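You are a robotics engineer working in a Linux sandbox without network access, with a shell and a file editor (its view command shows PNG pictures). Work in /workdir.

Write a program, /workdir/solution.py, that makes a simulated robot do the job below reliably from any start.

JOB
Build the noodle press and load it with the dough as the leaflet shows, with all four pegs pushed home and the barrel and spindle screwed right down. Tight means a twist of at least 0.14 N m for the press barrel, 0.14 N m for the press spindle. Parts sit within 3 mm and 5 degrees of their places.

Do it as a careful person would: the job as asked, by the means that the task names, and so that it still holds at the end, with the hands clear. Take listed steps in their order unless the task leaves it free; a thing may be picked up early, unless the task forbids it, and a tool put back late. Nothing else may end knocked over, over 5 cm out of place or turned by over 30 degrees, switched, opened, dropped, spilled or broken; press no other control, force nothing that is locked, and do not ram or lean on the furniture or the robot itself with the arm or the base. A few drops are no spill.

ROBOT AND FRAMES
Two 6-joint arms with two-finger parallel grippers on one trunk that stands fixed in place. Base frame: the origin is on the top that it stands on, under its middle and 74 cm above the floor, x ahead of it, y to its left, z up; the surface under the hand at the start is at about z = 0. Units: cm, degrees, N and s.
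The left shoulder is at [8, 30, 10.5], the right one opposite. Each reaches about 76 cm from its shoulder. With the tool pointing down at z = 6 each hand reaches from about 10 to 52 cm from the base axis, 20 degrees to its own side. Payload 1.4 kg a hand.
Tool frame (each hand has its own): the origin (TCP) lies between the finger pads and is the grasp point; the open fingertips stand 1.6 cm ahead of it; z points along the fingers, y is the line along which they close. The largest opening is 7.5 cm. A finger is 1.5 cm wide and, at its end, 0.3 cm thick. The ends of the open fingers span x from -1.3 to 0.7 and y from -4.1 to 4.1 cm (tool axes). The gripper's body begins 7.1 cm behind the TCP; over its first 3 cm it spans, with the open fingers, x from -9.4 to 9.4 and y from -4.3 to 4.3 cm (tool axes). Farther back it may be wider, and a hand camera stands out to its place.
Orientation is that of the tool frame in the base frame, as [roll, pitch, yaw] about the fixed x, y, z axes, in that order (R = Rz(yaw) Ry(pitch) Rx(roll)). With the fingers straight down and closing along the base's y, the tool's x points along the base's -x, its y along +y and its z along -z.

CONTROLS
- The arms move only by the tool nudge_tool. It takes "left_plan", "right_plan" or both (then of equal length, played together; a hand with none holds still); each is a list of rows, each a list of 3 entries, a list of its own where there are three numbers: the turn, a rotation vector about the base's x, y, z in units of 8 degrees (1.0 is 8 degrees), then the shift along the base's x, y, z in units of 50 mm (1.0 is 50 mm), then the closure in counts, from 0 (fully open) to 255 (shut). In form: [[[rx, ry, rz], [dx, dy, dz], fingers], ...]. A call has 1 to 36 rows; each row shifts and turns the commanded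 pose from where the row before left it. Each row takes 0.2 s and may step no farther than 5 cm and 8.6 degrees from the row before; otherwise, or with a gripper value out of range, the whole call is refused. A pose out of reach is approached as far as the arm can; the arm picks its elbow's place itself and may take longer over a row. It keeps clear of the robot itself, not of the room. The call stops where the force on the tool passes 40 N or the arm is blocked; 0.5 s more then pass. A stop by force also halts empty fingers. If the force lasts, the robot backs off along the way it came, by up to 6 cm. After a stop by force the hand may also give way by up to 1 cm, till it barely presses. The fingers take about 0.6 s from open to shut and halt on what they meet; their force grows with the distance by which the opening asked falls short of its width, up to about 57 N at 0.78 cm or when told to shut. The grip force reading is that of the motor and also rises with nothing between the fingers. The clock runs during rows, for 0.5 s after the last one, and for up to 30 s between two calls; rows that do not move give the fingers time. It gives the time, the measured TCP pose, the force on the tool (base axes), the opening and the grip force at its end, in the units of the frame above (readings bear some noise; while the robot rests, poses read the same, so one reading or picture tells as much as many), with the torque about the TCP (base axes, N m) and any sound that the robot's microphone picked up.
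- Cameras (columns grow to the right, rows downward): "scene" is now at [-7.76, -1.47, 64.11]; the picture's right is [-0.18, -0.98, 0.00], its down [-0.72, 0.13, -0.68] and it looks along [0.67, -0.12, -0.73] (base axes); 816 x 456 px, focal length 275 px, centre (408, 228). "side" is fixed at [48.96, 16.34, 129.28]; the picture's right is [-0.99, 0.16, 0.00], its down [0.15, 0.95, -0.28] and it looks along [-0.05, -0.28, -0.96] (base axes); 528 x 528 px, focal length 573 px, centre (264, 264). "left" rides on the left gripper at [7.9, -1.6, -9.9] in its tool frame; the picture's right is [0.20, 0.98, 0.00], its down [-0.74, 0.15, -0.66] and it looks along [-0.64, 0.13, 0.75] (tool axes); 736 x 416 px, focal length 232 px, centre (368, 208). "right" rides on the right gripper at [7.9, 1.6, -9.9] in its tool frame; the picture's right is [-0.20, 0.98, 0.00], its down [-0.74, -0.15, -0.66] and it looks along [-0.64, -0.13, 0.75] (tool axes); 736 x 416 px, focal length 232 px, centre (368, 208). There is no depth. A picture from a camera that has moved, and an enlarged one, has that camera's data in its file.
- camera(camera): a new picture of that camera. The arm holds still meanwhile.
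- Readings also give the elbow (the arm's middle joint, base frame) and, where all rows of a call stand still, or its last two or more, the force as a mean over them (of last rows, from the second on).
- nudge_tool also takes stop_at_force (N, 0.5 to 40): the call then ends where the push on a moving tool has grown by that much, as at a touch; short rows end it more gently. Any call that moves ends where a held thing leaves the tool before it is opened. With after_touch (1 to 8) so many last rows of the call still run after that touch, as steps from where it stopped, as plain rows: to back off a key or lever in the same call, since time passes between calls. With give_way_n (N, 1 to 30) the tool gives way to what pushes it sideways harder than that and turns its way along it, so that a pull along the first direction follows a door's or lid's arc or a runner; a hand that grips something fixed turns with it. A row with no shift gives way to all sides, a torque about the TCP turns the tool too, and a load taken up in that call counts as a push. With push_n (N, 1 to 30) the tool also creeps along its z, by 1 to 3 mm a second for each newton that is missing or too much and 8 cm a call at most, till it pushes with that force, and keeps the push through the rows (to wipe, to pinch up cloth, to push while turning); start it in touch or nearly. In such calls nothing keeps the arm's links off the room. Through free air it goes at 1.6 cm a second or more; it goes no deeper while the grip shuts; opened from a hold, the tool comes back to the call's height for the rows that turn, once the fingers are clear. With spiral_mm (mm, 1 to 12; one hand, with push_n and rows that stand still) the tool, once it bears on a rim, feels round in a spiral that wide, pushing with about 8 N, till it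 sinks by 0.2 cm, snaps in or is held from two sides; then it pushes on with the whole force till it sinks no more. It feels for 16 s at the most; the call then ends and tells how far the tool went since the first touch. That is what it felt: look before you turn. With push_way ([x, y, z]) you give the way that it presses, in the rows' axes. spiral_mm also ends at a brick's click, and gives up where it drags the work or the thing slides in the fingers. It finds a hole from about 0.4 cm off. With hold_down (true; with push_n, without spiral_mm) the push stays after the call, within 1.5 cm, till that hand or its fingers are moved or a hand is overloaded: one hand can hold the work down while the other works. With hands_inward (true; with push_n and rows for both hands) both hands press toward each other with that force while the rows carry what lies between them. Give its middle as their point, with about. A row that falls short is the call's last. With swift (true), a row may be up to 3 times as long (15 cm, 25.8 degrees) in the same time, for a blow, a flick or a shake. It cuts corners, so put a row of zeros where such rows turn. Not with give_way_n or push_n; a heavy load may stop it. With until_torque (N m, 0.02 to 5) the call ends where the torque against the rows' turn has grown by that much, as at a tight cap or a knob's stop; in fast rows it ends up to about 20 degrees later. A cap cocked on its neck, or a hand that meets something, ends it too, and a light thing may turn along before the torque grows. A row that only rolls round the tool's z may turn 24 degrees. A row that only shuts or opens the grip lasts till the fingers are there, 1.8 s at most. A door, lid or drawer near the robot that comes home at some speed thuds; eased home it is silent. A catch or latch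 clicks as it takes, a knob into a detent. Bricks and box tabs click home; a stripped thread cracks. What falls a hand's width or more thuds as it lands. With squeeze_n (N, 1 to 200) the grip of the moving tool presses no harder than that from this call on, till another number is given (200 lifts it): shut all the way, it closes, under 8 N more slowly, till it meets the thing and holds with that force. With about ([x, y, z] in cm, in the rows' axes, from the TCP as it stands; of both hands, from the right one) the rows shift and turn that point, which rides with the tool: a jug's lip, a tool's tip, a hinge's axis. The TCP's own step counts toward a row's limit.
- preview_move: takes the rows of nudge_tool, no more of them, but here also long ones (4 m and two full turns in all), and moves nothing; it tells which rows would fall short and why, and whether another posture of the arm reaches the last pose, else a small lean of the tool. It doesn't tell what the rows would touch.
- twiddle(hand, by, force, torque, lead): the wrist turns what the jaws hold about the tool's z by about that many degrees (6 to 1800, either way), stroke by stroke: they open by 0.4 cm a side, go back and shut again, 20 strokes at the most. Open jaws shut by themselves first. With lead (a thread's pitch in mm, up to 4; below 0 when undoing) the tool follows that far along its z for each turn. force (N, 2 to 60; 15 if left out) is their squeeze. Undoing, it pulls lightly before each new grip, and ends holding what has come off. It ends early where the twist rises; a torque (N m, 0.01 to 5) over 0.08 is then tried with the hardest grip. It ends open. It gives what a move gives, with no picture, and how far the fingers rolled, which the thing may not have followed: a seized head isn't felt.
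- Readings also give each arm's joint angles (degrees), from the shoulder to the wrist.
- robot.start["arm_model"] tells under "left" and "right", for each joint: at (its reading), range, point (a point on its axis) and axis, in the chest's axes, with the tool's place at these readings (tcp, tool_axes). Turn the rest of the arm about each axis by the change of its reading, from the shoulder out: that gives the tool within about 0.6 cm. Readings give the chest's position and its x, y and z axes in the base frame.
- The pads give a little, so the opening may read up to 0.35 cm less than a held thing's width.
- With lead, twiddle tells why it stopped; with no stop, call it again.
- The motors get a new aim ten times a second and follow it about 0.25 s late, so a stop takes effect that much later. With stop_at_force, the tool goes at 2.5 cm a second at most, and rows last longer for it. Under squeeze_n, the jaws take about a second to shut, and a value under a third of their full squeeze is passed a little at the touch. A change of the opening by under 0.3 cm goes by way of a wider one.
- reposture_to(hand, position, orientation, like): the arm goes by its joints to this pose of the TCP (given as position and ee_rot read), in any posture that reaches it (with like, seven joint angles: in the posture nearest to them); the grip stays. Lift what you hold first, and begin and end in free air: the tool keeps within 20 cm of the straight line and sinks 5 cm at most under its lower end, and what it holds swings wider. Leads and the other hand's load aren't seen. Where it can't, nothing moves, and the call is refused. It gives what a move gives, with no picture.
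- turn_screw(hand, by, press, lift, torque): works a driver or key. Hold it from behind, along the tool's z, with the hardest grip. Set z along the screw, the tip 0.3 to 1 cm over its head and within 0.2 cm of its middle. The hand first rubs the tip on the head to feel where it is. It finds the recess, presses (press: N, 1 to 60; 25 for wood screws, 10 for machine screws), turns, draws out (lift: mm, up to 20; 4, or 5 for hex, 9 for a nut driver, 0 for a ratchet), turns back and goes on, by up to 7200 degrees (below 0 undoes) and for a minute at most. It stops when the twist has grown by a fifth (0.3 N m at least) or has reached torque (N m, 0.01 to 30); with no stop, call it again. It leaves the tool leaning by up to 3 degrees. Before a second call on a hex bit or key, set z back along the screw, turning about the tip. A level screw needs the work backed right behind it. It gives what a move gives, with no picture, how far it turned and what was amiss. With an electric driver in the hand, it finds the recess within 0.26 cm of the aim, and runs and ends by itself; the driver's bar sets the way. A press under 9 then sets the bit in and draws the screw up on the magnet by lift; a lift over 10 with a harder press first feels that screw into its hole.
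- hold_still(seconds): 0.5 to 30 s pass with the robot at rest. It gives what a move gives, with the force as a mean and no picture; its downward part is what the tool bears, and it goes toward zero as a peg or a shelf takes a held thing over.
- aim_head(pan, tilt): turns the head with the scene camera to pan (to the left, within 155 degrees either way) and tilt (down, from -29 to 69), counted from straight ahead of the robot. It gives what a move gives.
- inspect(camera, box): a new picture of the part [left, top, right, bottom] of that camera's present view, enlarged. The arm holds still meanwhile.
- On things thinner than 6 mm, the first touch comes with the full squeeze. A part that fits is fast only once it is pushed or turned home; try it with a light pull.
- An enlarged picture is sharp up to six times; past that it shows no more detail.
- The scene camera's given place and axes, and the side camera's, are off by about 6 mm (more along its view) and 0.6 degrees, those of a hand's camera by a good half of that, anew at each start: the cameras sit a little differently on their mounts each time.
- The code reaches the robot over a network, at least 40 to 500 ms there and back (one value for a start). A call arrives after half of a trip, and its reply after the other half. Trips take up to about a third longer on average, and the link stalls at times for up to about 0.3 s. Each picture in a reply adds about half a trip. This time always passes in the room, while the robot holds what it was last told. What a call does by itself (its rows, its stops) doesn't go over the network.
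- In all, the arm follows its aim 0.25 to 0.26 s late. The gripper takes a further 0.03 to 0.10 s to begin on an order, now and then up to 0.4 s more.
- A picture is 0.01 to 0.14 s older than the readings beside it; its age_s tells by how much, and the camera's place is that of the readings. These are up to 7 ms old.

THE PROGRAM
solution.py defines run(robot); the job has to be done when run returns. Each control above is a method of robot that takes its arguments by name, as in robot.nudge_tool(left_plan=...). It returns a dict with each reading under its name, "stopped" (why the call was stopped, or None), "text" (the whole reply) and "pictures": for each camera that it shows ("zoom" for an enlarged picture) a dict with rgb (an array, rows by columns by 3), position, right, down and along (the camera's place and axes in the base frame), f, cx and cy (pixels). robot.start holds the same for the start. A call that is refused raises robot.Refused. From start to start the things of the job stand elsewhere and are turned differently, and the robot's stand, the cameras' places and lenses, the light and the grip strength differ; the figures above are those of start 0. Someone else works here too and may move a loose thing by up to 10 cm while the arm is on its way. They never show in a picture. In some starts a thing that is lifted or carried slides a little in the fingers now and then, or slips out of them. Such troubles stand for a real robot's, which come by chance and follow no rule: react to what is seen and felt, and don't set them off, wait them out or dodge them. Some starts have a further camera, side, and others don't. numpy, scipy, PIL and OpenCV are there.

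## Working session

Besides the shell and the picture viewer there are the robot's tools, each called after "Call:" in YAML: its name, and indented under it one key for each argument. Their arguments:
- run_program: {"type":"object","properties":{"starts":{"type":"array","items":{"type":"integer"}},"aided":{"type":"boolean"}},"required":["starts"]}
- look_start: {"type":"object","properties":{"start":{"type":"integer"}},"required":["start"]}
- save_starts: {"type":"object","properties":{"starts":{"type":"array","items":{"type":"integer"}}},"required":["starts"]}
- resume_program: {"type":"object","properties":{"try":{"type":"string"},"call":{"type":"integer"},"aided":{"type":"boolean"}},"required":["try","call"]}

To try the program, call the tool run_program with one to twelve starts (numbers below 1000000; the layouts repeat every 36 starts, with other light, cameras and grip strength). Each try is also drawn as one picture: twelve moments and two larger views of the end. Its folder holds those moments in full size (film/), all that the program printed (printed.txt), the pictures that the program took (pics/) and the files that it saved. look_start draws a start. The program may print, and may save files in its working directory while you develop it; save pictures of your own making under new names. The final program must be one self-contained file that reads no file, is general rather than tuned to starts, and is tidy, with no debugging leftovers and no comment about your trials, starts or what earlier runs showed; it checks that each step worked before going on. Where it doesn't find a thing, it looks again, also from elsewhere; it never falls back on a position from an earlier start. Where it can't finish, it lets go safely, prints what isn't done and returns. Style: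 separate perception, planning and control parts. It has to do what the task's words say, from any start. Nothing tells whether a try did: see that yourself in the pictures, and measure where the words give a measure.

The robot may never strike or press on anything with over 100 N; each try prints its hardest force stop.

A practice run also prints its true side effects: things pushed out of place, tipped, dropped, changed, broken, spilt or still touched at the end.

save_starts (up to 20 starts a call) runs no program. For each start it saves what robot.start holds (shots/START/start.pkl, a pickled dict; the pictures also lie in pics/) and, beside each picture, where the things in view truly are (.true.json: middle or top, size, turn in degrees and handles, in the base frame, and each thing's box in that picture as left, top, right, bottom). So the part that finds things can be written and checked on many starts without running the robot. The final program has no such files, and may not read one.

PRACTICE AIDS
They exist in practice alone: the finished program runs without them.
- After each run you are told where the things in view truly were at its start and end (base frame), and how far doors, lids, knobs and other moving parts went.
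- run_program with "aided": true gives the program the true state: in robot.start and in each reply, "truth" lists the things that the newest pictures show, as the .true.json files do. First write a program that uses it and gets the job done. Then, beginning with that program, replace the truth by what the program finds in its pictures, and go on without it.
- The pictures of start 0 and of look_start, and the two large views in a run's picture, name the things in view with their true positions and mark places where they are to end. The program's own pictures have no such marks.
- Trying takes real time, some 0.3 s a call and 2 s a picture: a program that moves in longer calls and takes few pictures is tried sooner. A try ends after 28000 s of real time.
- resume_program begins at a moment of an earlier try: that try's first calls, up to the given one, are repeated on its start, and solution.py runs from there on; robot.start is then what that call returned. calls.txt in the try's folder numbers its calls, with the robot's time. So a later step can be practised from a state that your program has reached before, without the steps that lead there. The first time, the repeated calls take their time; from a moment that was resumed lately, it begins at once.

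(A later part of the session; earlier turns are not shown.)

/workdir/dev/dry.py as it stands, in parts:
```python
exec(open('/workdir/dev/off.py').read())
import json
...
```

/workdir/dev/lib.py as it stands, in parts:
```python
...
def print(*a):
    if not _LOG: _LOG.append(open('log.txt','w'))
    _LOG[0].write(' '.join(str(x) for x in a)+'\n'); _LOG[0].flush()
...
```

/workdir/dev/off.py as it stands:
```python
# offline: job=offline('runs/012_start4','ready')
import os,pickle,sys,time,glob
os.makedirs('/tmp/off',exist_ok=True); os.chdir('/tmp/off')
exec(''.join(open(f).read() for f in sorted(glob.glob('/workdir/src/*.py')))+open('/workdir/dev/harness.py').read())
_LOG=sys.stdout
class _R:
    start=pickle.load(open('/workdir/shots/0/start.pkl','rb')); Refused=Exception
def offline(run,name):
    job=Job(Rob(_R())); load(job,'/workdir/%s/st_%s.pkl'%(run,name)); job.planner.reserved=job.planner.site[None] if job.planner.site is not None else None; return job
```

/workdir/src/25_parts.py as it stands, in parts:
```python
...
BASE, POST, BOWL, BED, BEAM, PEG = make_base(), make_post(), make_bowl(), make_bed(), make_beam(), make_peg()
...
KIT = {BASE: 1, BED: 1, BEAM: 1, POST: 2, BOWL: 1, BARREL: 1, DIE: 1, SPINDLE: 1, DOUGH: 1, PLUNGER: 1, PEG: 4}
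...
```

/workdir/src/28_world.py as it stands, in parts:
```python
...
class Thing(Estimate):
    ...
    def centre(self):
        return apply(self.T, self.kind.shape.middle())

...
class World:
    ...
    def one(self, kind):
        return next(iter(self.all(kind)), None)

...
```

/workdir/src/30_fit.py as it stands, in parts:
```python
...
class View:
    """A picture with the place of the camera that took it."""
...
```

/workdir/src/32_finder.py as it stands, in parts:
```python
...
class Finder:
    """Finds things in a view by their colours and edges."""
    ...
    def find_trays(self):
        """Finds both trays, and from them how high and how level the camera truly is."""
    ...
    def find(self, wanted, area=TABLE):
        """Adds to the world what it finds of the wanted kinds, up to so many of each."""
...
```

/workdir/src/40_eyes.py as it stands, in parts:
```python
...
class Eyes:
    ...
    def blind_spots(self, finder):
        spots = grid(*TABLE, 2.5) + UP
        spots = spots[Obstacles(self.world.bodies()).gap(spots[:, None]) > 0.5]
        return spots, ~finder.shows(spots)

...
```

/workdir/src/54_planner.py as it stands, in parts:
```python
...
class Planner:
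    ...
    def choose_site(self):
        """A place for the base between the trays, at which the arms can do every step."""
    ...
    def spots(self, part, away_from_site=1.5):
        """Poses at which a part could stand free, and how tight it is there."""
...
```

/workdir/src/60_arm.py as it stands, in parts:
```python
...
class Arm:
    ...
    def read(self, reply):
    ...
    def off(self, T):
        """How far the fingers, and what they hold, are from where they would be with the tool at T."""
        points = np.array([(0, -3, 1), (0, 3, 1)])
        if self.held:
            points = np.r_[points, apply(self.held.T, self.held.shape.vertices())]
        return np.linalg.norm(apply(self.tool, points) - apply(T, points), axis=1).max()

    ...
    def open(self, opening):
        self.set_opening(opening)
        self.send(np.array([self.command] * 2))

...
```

View /workdir/pics/a.jpg

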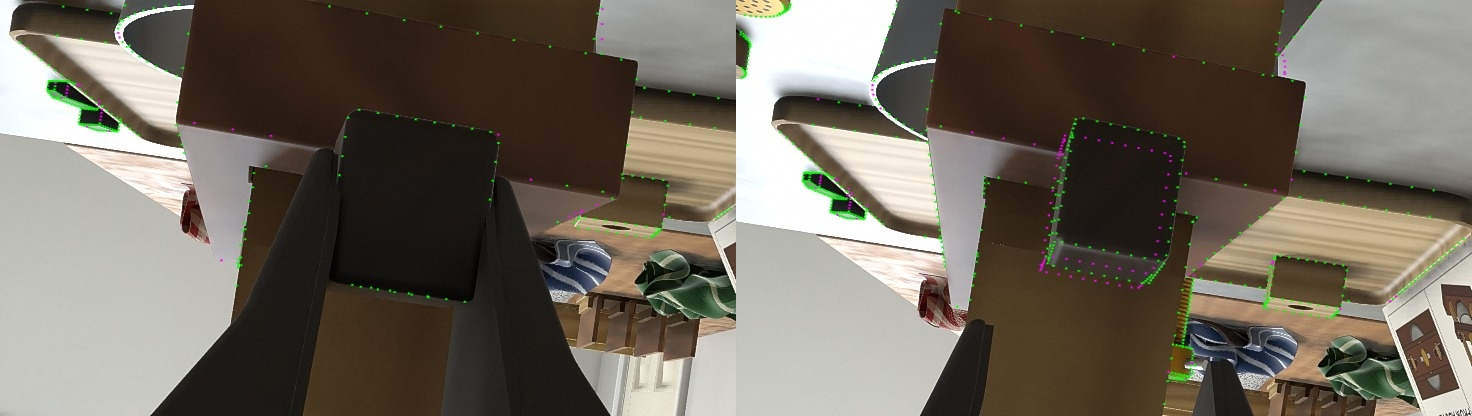

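```bash
cd /workdir; export OMP_NUM_THREADS=1; grep -h "CHECK" runs/036_*/log.txt runs/02[2-9]*/log.txt runs/03[0-5]*/log.txt | grep -v "peg" | sed 's/.*CHECK k[0-9]* //; s/mera=//; s/sure=//g; s/ (.*//' | awk '{k=$1; if($1=="barrel"||$1=="spindle"){n[k]++; if(n[k]%14!=1) next}; print}' | sort | cut -c1-90 | awk 'NR%2==1{printf "%-88s",$0} NR%2==0{print}' | grep -v "post.*post"; cat > /tmp/mem.py <<'E'
import resource
rss=lambda: resource.getrusage(resource.RUSAGE_SELF).ru_maxrss//1024
exec(open('/workdir/dev/off.py').read()); print('import',rss())
job=offline('runs/036_start1','ready'); 
rgb=cv2.imread('/workdir/runs/036_start1/v0108.jpg')[...,::-1].copy(); L=job.eyes.lenses['scene']; z=8/3
view=View(dict(rgb=rgb,f=L.f*z,cx=(L.centre[0]+.5)*z,cy=(L.centre[1]+.5)*z),job.eyes.scene); job.world.things[:]=[]
f=Finder(view,job.world); print('finder',rss()); f.find_trays(); print('trays',rss()); f.find(KIT); print('find',rss()); job.eyes.blind_spots(f); print('blind',rss()); job.planner.choose_site(); print('site',rss())
p=job.world.one(PEG); job.planner.reserved=job.planner.site[None]; job.planner.spots(p); print('spots',rss()); job.planner.spots(job.world.one(BED)); print('spots',rss())
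E
python /tmp/mem.py 2>&1 | grep -v "^#"
```

```text
barrel q 0.75 0.71 0.73 [0.00 0.06 0.03 | 0.2 0.0 0.0]                                  barrel q 0.75 0.74 0.76 [0.03 0.05 0.03 | -0.0 0.0 -0.0]
barrel q 0.77 0.76 0.76 [0.01 0.00 -0.01 | 0.1 0.0 -0.0]                                barrel q 0.79 0.75 0.81 [0.04 0.09 0.05 | -0.1 0.1 -0.0]
beam q 0.68 0.81 0.84 [0.04 0.03 -0.01 | 0.7 0.1 -0.2]                                  beam q 0.76 0.72 0.74 [-0.06 0.01 0.02 | -0.3 0.3 -0.0]
beam q 0.76 0.76 0.77 [-0.05 -0.01 -0.01 | 0.1 0.1 0.2]                                 beam q 0.76 0.78 0.76 [0.02 -0.04 0.00 | -0.2 -0.2 -0.2]
bed q 0.72 0.69 0.73 [-0.06 0.00 -0.00 | -0.2 -0.1 0.1]                                 bed q 0.74 0.75 0.78 [0.02 -0.00 -0.00 | -0.1 -0.0 -0.0]
bed q 0.74 0.76 0.76 [0.04 -0.03 -0.01 | -0.2 -0.0 0.1]                                 bed q 0.75 0.74 0.80 [0.06 0.02 0.00 | 0.0 0.0 0.0]
bowl q 0.66 0.71 0.64 [0.12 -0.00 -0.03 | 0.3 -0.1 -0.0]                                bowl q 0.68 0.68 0.72 [-0.00 -0.14 0.05 | -2.6 -2.8 0.1]
bowl q 0.76 0.76 0.71 [0.04 0.03 0.01 | 0.2 -0.2 0.0]                                   bowl q 0.76 0.81 0.80 [0.03 -0.05 -0.00 | -0.4 0.0 -0.0]
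die q 0.68 0.46 0.82 [0.05 -0.07 -0.14 | 0.3 -0.1 0.0]                                  die q 0.69 0.58 0.85 [0.02 -0.09 -0.12 | 0.0 -0.1 0.0]
die q 0.70 0.54 0.80 [0.01 -0.06 -0.11 | 0.2 0.2 0.0]                                   die q 0.73 0.65 0.65 [-0.01 0.13 0.11 | 8.2 1.4 -0.1]
dough q 0.62 0.77 0.00 [-0.00 0.00 -0.00 | 0.0 0.0 -0.0]                                dough q 0.75 0.77 0.00 [-0.00 0.00 -0.00 | -0.0 0.0 0.0]
dough q 0.75 0.78 0.00 [0.00 0.00 0.00 | -0.0 0.0 0.0]                                  dough q 0.76 0.79 0.00 [0.00 0.00 0.00 | 0.0 -0.0 0.0]
first post q 0.81 0.82 0.88 [0.11 -0.07 0.07 | -1.2 -0.3 2.1]                           plunger q 0.71 0.63 0.84 [-0.13 -0.06 -0.13 | 0.4 -0.1 0.0]
plunger q 0.72 0.66 0.81 [-0.09 -0.12 0.51 | -1.7 -0.0 0.4]                             plunger q 0.76 0.75 0.84 [0.02 -0.15 -0.11 | 1.5 0.0 -0.0]
plunger q 0.77 0.77 0.86 [0.02 0.01 -0.09 | 0.2 0.0 -0.0]                               second post q 0.73 0.80 0.82 [0.03 -0.09 0.01 | 0.5 0.1 0.6]
second post q 0.82 0.84 0.88 [0.03 -0.05 0.03 | -0.3 -0.0 0.7]                          spindle q 0.69 0.69 0.76 [0.08 -0.34 -0.10 | 0.2 0.2 -1.1]
spindle q 0.71 0.71 0.78 [0.05 -0.13 -0.01 | -0.1 -0.2 1.1]                             spindle q 0.72 0.74 0.72 [-0.01 0.03 0.06 | -0.0 0.2 0.6]
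spindle q 0.74 0.75 0.73 [0.03 0.00 -0.01 | 0.0 0.0 1.8]                                spindle q 0.76 0.76 0.77 [0.03 -0.24 -0.06 | -0.1 0.1 -0.9]
spindle q 0.76 0.77 0.79 [-0.01 -0.06 0.00 | -0.7 0.0 0.2]                              spindle q 0.78 0.79 0.84 [-0.03 0.09 -0.01 | 0.1 0.0 -0.4]
import 91
finder 168
trays 295
find 482
blind 482
site 482
spots 482
spots 482
```

```bash
cd /workdir; export OMP_NUM_THREADS=1; grep -B9 "CHECK.*die.*8\.2" runs/*/log.txt | sed 's/miss//; s/ M \[.*op/ op/; s/runs.//; s/.log.txt//' | cut -c1-150; sed -n '/^class Room/,$p' src/50_room.py
```

```text
022_start4-#504 t1007    mv shake [0.00 -0.06 -0.08 | -0.3 0.1 -0.0] off 0.11
022_start4-#506 t1007   LOOK k0506 right True q held=0.82 mera=0.74 sure=0.76 tool [0.02 0.10 -0.08 | 0.0 0.1 0.0] base[-0.02 0.15 -0.04 | -0.0 -0.1 0
022_start4-#507 t1007   HEAD k0507 False 0.77 0.00 part [0.00 0.00 0.00 | 0.0 0.0 0.0] cam [0.19 -0.11 0.01 | 0.2 0.1 -0.0]
022_start4-#508 t1010    mv r free (37.33 4.81 14.12 y-174.6 t150.6)  [-0.09 0.03 -0.03 | -0.2 0.1 0.0] F [1.4, 0.9, -0.8] op 3.74 
022_start4-#509 t1012    mv r CONT (37.54 4.90 13.35 y-174.9 t149.6)  [0.11 0.14 0.48 | 0.6 -0.9 0.0] F [0.3, 0.6, 0.7] op 3.74 
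022_start4-#509 t1012  PUSHED die True dist 0.19
022_start4-#510 t1014    mv r CONT (37.39 4.79 13.64 y-174.7 t150.1)  [-0.03 0.02 0.29 | 0.0 -0.4 -0.0] F [-0.5, -0.2, -1.3] op 3.74 
022_start4-#511 t1015    mv r CONT (37.36 4.77 13.53 y-174.6 t150.4)  [-0.07 -0.00 0.15 | -0.0 -0.0 0.1] F [-0.3, -0.4, -1.3] op 3.74 
022_start4-#513 t1019    mv r free (35.28 4.36 17.23 y-174.6 t150.3)  [0.04 0.05 -0.03 | 0.1 -0.2 0.1] F [-0.7, -0.3, -0.3] op 4.93 
022_start4:#515 t1019   CHECK k0515 die q mera=0.73 sure=0.65 sure=0.65 [-0.01 0.13 0.11 | 8.2 1.4 -0.1]
class Room:
    """The room that one arm has. Its fingers may touch the handled thing, which stands on floor."""
    LEAST = np.array([0.03, 0.25, 0.35, 1.0])
    WANTED = np.array([0.8, 1.3, 1.8, 3.0])
    CRUISING = np.array([2.5, 8.0])      # gap to things and height above the table on the way

    def __init__(self, model, bodies, handled=(), floor=0.0):
        self.model, self.floor = model, floor
        self.others, self.handled = Obstacles(bodies), Obstacles(handled)

    def gaps(self, q, opening):
        """The gaps of fingertips, fingers, palm and links to things, and their heights."""
        groups = arm_balls(self.model, q, opening)
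        gaps = np.stack([self.others.gap(*group) for group in groups], 1)
        gaps[:, 2] = np.minimum(gaps[:, 2], self_gap(self.model.linkage, q, opening) - 0.15)
        for k in (2, 3):
            gaps[:, k] = np.minimum(gaps[:, k], self.handled.gap(*groups[k]))
        (palm, radii), (links, thickness) = groups[2:]
        upper_arm = len(LINK_BALLS[1])
        apart = np.linalg.norm(palm[:, :, None] - links[:, None, :upper_arm], axis=-1)
        gaps[:, 3] = np.minimum(gaps[:, 3], (apart - radii[:, None] - thickness[:upper_arm]).min((1, 2)))
        return gaps, np.stack([(centres[..., 2] - radii).min(1) for centres, radii in groups], 1)

    def reach_cost(self, tools):
        q = self.model.solve(tools)
        margin = self.model.linkage.margin(q)
        near = np.maximum(margin, 0)
        return q, np.where(margin > 0, 2 * np.exp(-near / 7) + 3 * np.exp(-near / 2), np.inf)

    def cost(self, tools, opening):
        """How cramped the arm is with its tool at each of these poses; infinite where it can't be."""
        q, cost = self.reach_cost(tools)
        reached = np.isfinite(cost)
        if reached.any():
            gaps, heights = self.gaps(q[reached], np.broadcast_to(opening, cost.shape)[reached])
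            heights -= self.floor
            heights[:, 0] += np.where(heights[:, 0] > 0.05, 1, -1)
            gaps = np.minimum(gaps, heights)
            cramped = 3 * np.sum(np.maximum(1 - gaps / self.WANTED, 0) ** 2, 1)
            cost[reached] += np.where((gaps < self.LEAST).any(1), np.inf, cramped)
        return cost

    def leeway(self, q, opening, load):
        """The least gap and height of the arm and of the points that it carries in its tool's frame."""
        gaps, heights = self.gaps(q, opening)
        leeway = np.c_[gaps.min(1), heights.min(1)]
        if load is not None:
            points = apply(self.model.tool(q), load)
            leeway = np.minimum(leeway, np.c_[self.others.gap(points), points[..., 2].min(1)])
        return leeway

    def way_out(self, T, opening, load=None):
        """The end of the best straight move, up or back, that gets the tool clear of things."""
        backward = -T[:3, 2]
        flat = unit(backward * [1, 1, 0] + 0.05 * UP)
        best = -np.inf, T
        for direction in unit([UP, UP + backward, backward, flat + backward, flat]):
            tools = shift(np.outer(np.arange(0, 9.1, 0.75), direction)) @ T
            q, cost = self.reach_cost(tools)
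            count = np.isfinite(np.cumsum(cost[1:])).sum() + 1
            if count > 1 and np.isfinite(q[0]).all():
                gaps, heights = self.leeway(q[:count], opening, load).T
                worst = np.minimum.accumulate(np.minimum(gaps - min(gaps[0], 1.0), 0))
                scores = 6 * worst + gaps + 0.3 * np.minimum(heights, self.CRUISING[1])
                best = max(best, (scores.max(), tools[scores.argmax()]), key=lambda pair: pair[0])
        return best[1]

    def detours(self, start, goal, count, wild, random):
        """Postures beside the straight way. Unless wild, they leave the tool's tilt as it is."""
        linkage = self.model.linkage
        line = start + np.clip(random.uniform(-0.3, 1.3, (count, 1)), 0, 1) * (goal - start)
        tools = linkage.tool(line)
        offsets = (random.normal(size=(count, 3)) * [0.7, 0.7, 0.5] + 0.7 * UP) * random.uniform(2, 18, (count, 1))
        nodes = linkage.solve(shift(offsets) @ tools)
        folded = np.c_[line[:, 0], np.tile(FOLDED, (count, 1))]
        nodes = np.where(np.isfinite(nodes), nodes, line)
        nodes += min(1, 3 * wild) * random.random((count, 1)) ** 2 * (folded - nodes)
        return nodes + wild * random.normal(size=nodes.shape) * random.random((count, 1)) * [25, 25, 30, 45, 45, 70]

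    def exits(self, start):
        """Postures that lie straight above, behind and around one."""
        T = self.model.linkage.tool(start)
        rays = (rot_z(np.arange(0, 360, 45))[:, None] @ rot_y([-10, -45]))[..., :3, 0].reshape(-1, 3)
        q = self.model.linkage.solve(shift(np.r_[8 * rays, [4 * UP, 9 * UP, 15 * UP, -8 * T[:3, 2]]]) @ T)
        return q[np.isfinite(q).all(1)]

    def route(self, start, goal, opening, load=None):
        """Postures that lead from start to goal with room to spare, on straight lines of the joints."""
        linkage = self.model.linkage
        ends = np.array([start, goal])
        end_leeway = self.leeway(ends, opening, load)
        least_margin = min(linkage.margin(ends).min(), 5) - 1
        random = np.random.default_rng(0)

        def free(q):
            away = np.linalg.norm((q[:, None] - ends) * JOINT_SCALE, axis=-1)
            needed = np.minimum(self.CRUISING, (end_leeway + away[..., None] * [0.15, 0.5 * slack]).min(1))
            return np.all(self.leeway(q, opening, load) > needed * slack - 0.25, 1) & (linkage.margin(q) > least_margin)

        for count, slack, wild in ((40, 1.0, 0), (100, 0.8, 0.15), (200, 0.6, 0.4), (400, 0.4, 1)):
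            if free(joint_line(start, goal)).all():
                return ends
            trees = [Tree(end, free, self.exits(end)) for end in ends]
            for k, target in enumerate(self.detours(start, goal, count, wild, random)):
                one, other = trees[::-1] if k % 2 else trees
                one.grow(target)
                if other.grow(one.nodes[-1]):
                    return shortened(trees[0].last_branch()[::-1] + trees[1].last_branch()[1:], free)
        raise Stuck('there is no free way for the arm')


JOINT_SCALE = np.array([0.7, 0.7, 0.6, 0.35, 0.35, 0.2])      # about how many cm a degree moves the hand


def joint_line(a, b):
    return np.linspace(a, b, int(length((b - a) * JOINT_SCALE) / 1.3) + 3)


class Tree:
    """Postures that are linked to a root by free lines."""

    def __init__(self, root, free, first_targets):
        self.nodes, self.parents, self.free = [root], [None], free
        for target in first_targets:
            self.grow(target, 0)

    def grow(self, target, parent=None):
        """Goes from the nearest node toward a target as far as the way is free; tells whether it gets there."""
        if parent is None:
            parent = np.linalg.norm((np.array(self.nodes) - target) * JOINT_SCALE, axis=1).argmin()
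        line = joint_line(self.nodes[parent], target)
        steps = np.cumprod(self.free(line[1:])).sum()
        arrived = steps == len(line) - 1
        if arrived or steps > 2:
            for step in list(range(6, steps - 2, 6)) + [steps if arrived else steps - 1]:
                self.nodes.append(line[step])
                self.parents.append(parent)
                parent = len(self.nodes) - 1
        return arrived

    def last_branch(self):
        branch = [len(self.nodes) - 1]
        while self.parents[branch[-1]] is not None:
            branch.append(self.parents[branch[-1]])
        return [self.nodes[k] for k in branch]


def shortened(way, free):
    """The way without the corners that can be cut."""
    for _ in range(2):
        fine, way = np.concatenate([joint_line(a, b)[:-1:4] for a, b in zip(way, way[1:])] + [way[-1:]]), way[:1]
        at, way = 0, list(way)
        while at < len(fine) - 1:
            at = next((k for k in range(len(fine) - 1, at + 1, -1) if free(joint_line(fine[at], fine[k])).all()), at + 1)
            way.append(fine[at])
        way.reverse()
    return np.array(way)
```

```bash
cd /workdir; sed -n '1,24p' src/10_geometry.py; grep -A3 "^def " src/10_geometry.py | grep "^def \|\"\"\"" | cut -c1-130; sed -n '/^class Obstacles/,/^class Room/p' src/50_room.py | head -40; grep "    def " src/20_shapes.py; sed -n '/def skin/,/def visible_edges/p' src/20_shapes.py | head -32; cat dev/dry.py
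```

```text
"""Builds the noodle press of the leaflet and loads it with the dough.

The file has these parts: geometry, models, perception, planning, control, and the job.
Units are cm, degrees and N; a pose is a 4 x 4 matrix in the robot's base frame.
"""
import copy
import itertools
import re
from collections import namedtuple

import cv2
import numpy as np
from scipy.spatial import ConvexHull
from scipy.spatial.transform import Rotation

# ======================================================================
# Geometry
# ======================================================================

RAD = np.pi / 180
UP = np.array([0.0, 0.0, 1.0])
ORIGIN = np.eye(4)


def _turn_about(axis, degrees):
def rot_x(degrees):
def rot_y(degrees):
def rot_z(degrees):
def shift(x, y=None, z=None):
    """The pose that only shifts: by three numbers, a vector, or an array of vectors."""
def inverse(T):
def apply(T, points):
    """Points carried by a pose, or by each of many poses."""
def unit(v):
def length(v):
def wrap(degrees, period=360.0):
def azimuth(v):
def yaw_of(T):
def angle_between(a, b):
def tilt_of(T):
def level(T):
    """The pose with the same origin and heading, standing upright."""
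def moved(T, step):
    """T turned about its origin by step[:3] (radians) and shifted by step[3:]; either may be many."""
def step_between(A, B):
    """The step that moves pose A to pose B."""
def distance_between(A, B):
    """How far two poses lie apart: cm and degrees."""
def straight(A, B, spacing=1.0):
    """Poses on the straight way from A to B, without A; three degrees count as one cm."""
def turned_about(point, axis, degrees):
    """The motion, or motions, that turn the world about an axis through a point."""
def spread(turn, move):
    """Covariance of a step from standard deviations in degrees and cm."""
def carried_over(cov, offset):
    """The covariance of a step for a point that lies at an offset from the one that it is given for."""
def along(corners, spacing):
    """Points on a chain of straight lines, no farther apart than spacing."""
    def __init__(self, spacing=0.3):
    def solid(self, corners):
    def block(self, low, high):
    def _stack(self, rims, heights):
    def mark(self, points, tangents, weight):
    def line(self, a, b, weight=1.0):
    def loop(self, corners, weight=1.0):
    def ring(self, radius, z, weight=1.0, frame=ORIGIN):
    def loft(self, sections, frame=ORIGIN, weight=1.0):
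    def lathe(self, profile, frame=ORIGIN):
    def joined(self, other, T):
    def edges(self, eye):
    def on_outline(self, eye, points, tangents):
    def visible_edges(self, eye, count):
    def hides(self, eye, points, grow=-0.02):
    def bounds(self):
    def vertices(self):
    def middle(self):
    def skin(self, spacing):
    def core(self, count, size=0.75):
    def __init__(self, bodies):
    def gap(self, centres, radii=0.0):
    def skin(self, spacing):
        """Evenly spread points on the edges and faces, to test the shape against others."""
        pool = [self.vertices(), self.points, self.core(400, 1.0)]
        kept = []
        for point in np.concatenate(pool):
            if not kept or np.linalg.norm(np.array(kept) - point, axis=1).min() > spacing:
                kept.append(point)
        return np.array(kept)

    def core(self, count, size=0.75):
        """Points inside the solids, each shrunk to this size."""
        random = np.random.default_rng(0)
        areas = np.array([ConvexHull(corners).area for corners in self.corners])
        points = []
        for corners, share in zip(self.corners, areas / areas.sum()):
            a, b = corners[random.integers(len(corners), size=(2, int(count * share) + 1))]
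            mixed = a + (b - a) * random.random((len(a), 1))
            points.append(corners.mean(0) + size * (mixed - corners.mean(0)))
        return np.concatenate(points)


class Obstacles:
    """Convex solids in the base frame."""
    FAR = 3.0

    def __init__(self, bodies):
        corners = [apply(T, points) for shape, T in bodies for points in shape.corners]
        self.planes = [planes @ inverse(T) for shape, T in bodies for planes in shape.planes]
        self.low = np.array([points.min(0) for points in corners]).reshape(-1, 3)
        self.high = np.array([points.max(0) for points in corners]).reshape(-1, 3)

    def gap(self, centres, radii=0.0):
exec(open('/workdir/dev/off.py').read())
import json
NAMES={'press base':BASE,'press post':POST,'steel bowl':BOWL,'press bed':BED,'noodle die':DIE,'rice dough':DOUGH,'press plunger':PLUNGER,'press beam':BEAM,'press peg':PEG,'press barrel':BARREL,'press spindle':SPINDLE,'fittings tray':FITTINGS_TRAY,'frame tray':FRAME_TRAY}
def truth_world(s):
    seen={}
    for f in glob.glob('/workdir/shots/%d/pics/*.true.json'%s):
        for t in json.load(open(f))['things']:
            if t['name'] in NAMES: seen[(t['name'],tuple(t['centre']))]=t
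    out=[]
    for t in seen.values():
        k=NAMES[t['name']]; T=shift(t['centre'])@rot_z(t['yaw'])@shift(-k.shape.middle())
        if k not in KIT: T[2,3]=0
        out.append(Thing(k,T))
    return out
def fresh(s):
    job=Job(Rob(_R())); job.world.things[:]=truth_world(s)
    for a in job.arms: a.q=a.aim=Planner.PARK.copy()
    return job
def dry(s):
    global _LOG
    _LOG=open('/dev/null','w')
    job=fresh(s); P=job.planner; W=job.world; out=[]; t=time.process_time()
    miss=dict(W.missing())
    try:
        P.choose_site(); out.append(ps(P.site)[:-6]+' cpu%.0f'%(time.process_time()-t))
        for _ in range(12):
            way=P.way_for_base(); mv,tn=distance_between(way[0],way[-1]); arrived=mv<1.5 and tn<6
            ob=P.in_the_way(way[:1] if arrived else way)
            if ob: m=P.move_off_site(ob[0]); ob[0].T=m.put; out.append('off:'+ob[0].kind.name)
            elif arrived: break
            else: m=P.move_along(way); W.one(BASE).T=m.put[-1]; out.append('base%s%.0f'%(m.arm.side[0],m.cost))
        P.site=W.one(BASE).T; P.reserved=P.site[None]
        for seat in LEAFLET_ORDER:
            txt=seat.kind.name[:4]
            if W.all(seat.kind):
                for _ in range(4):
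                    m=P.move_to_seat(seat); txt+=m.arm.side[0].upper()+'%.0f'%m.cost
                    if m.put is None: W.things.remove(m.part); break
                    m.part.T=m.put
            W.set_seat(seat,seat.pose)
            if seat.kind is PEG: a,h=P.pinch_for(seat); txt+='p%.0f'%total(h)
            if seat.kind in TURNING_GRIPS: u=P.turning_for(seat); txt+='t%.0f/%.0f'%(u.span,u.cost)
            out.append(txt)
    except Stuck as e: out.append('STUCK '+str(e))
    print(s,[k.name for k in miss] or '',' '.join(out),'cpu %.0f'%(time.process_time()-t),flush=True)
if __name__=='__main__':
    for s in sys.argv[1:]: dry(int(s))
```

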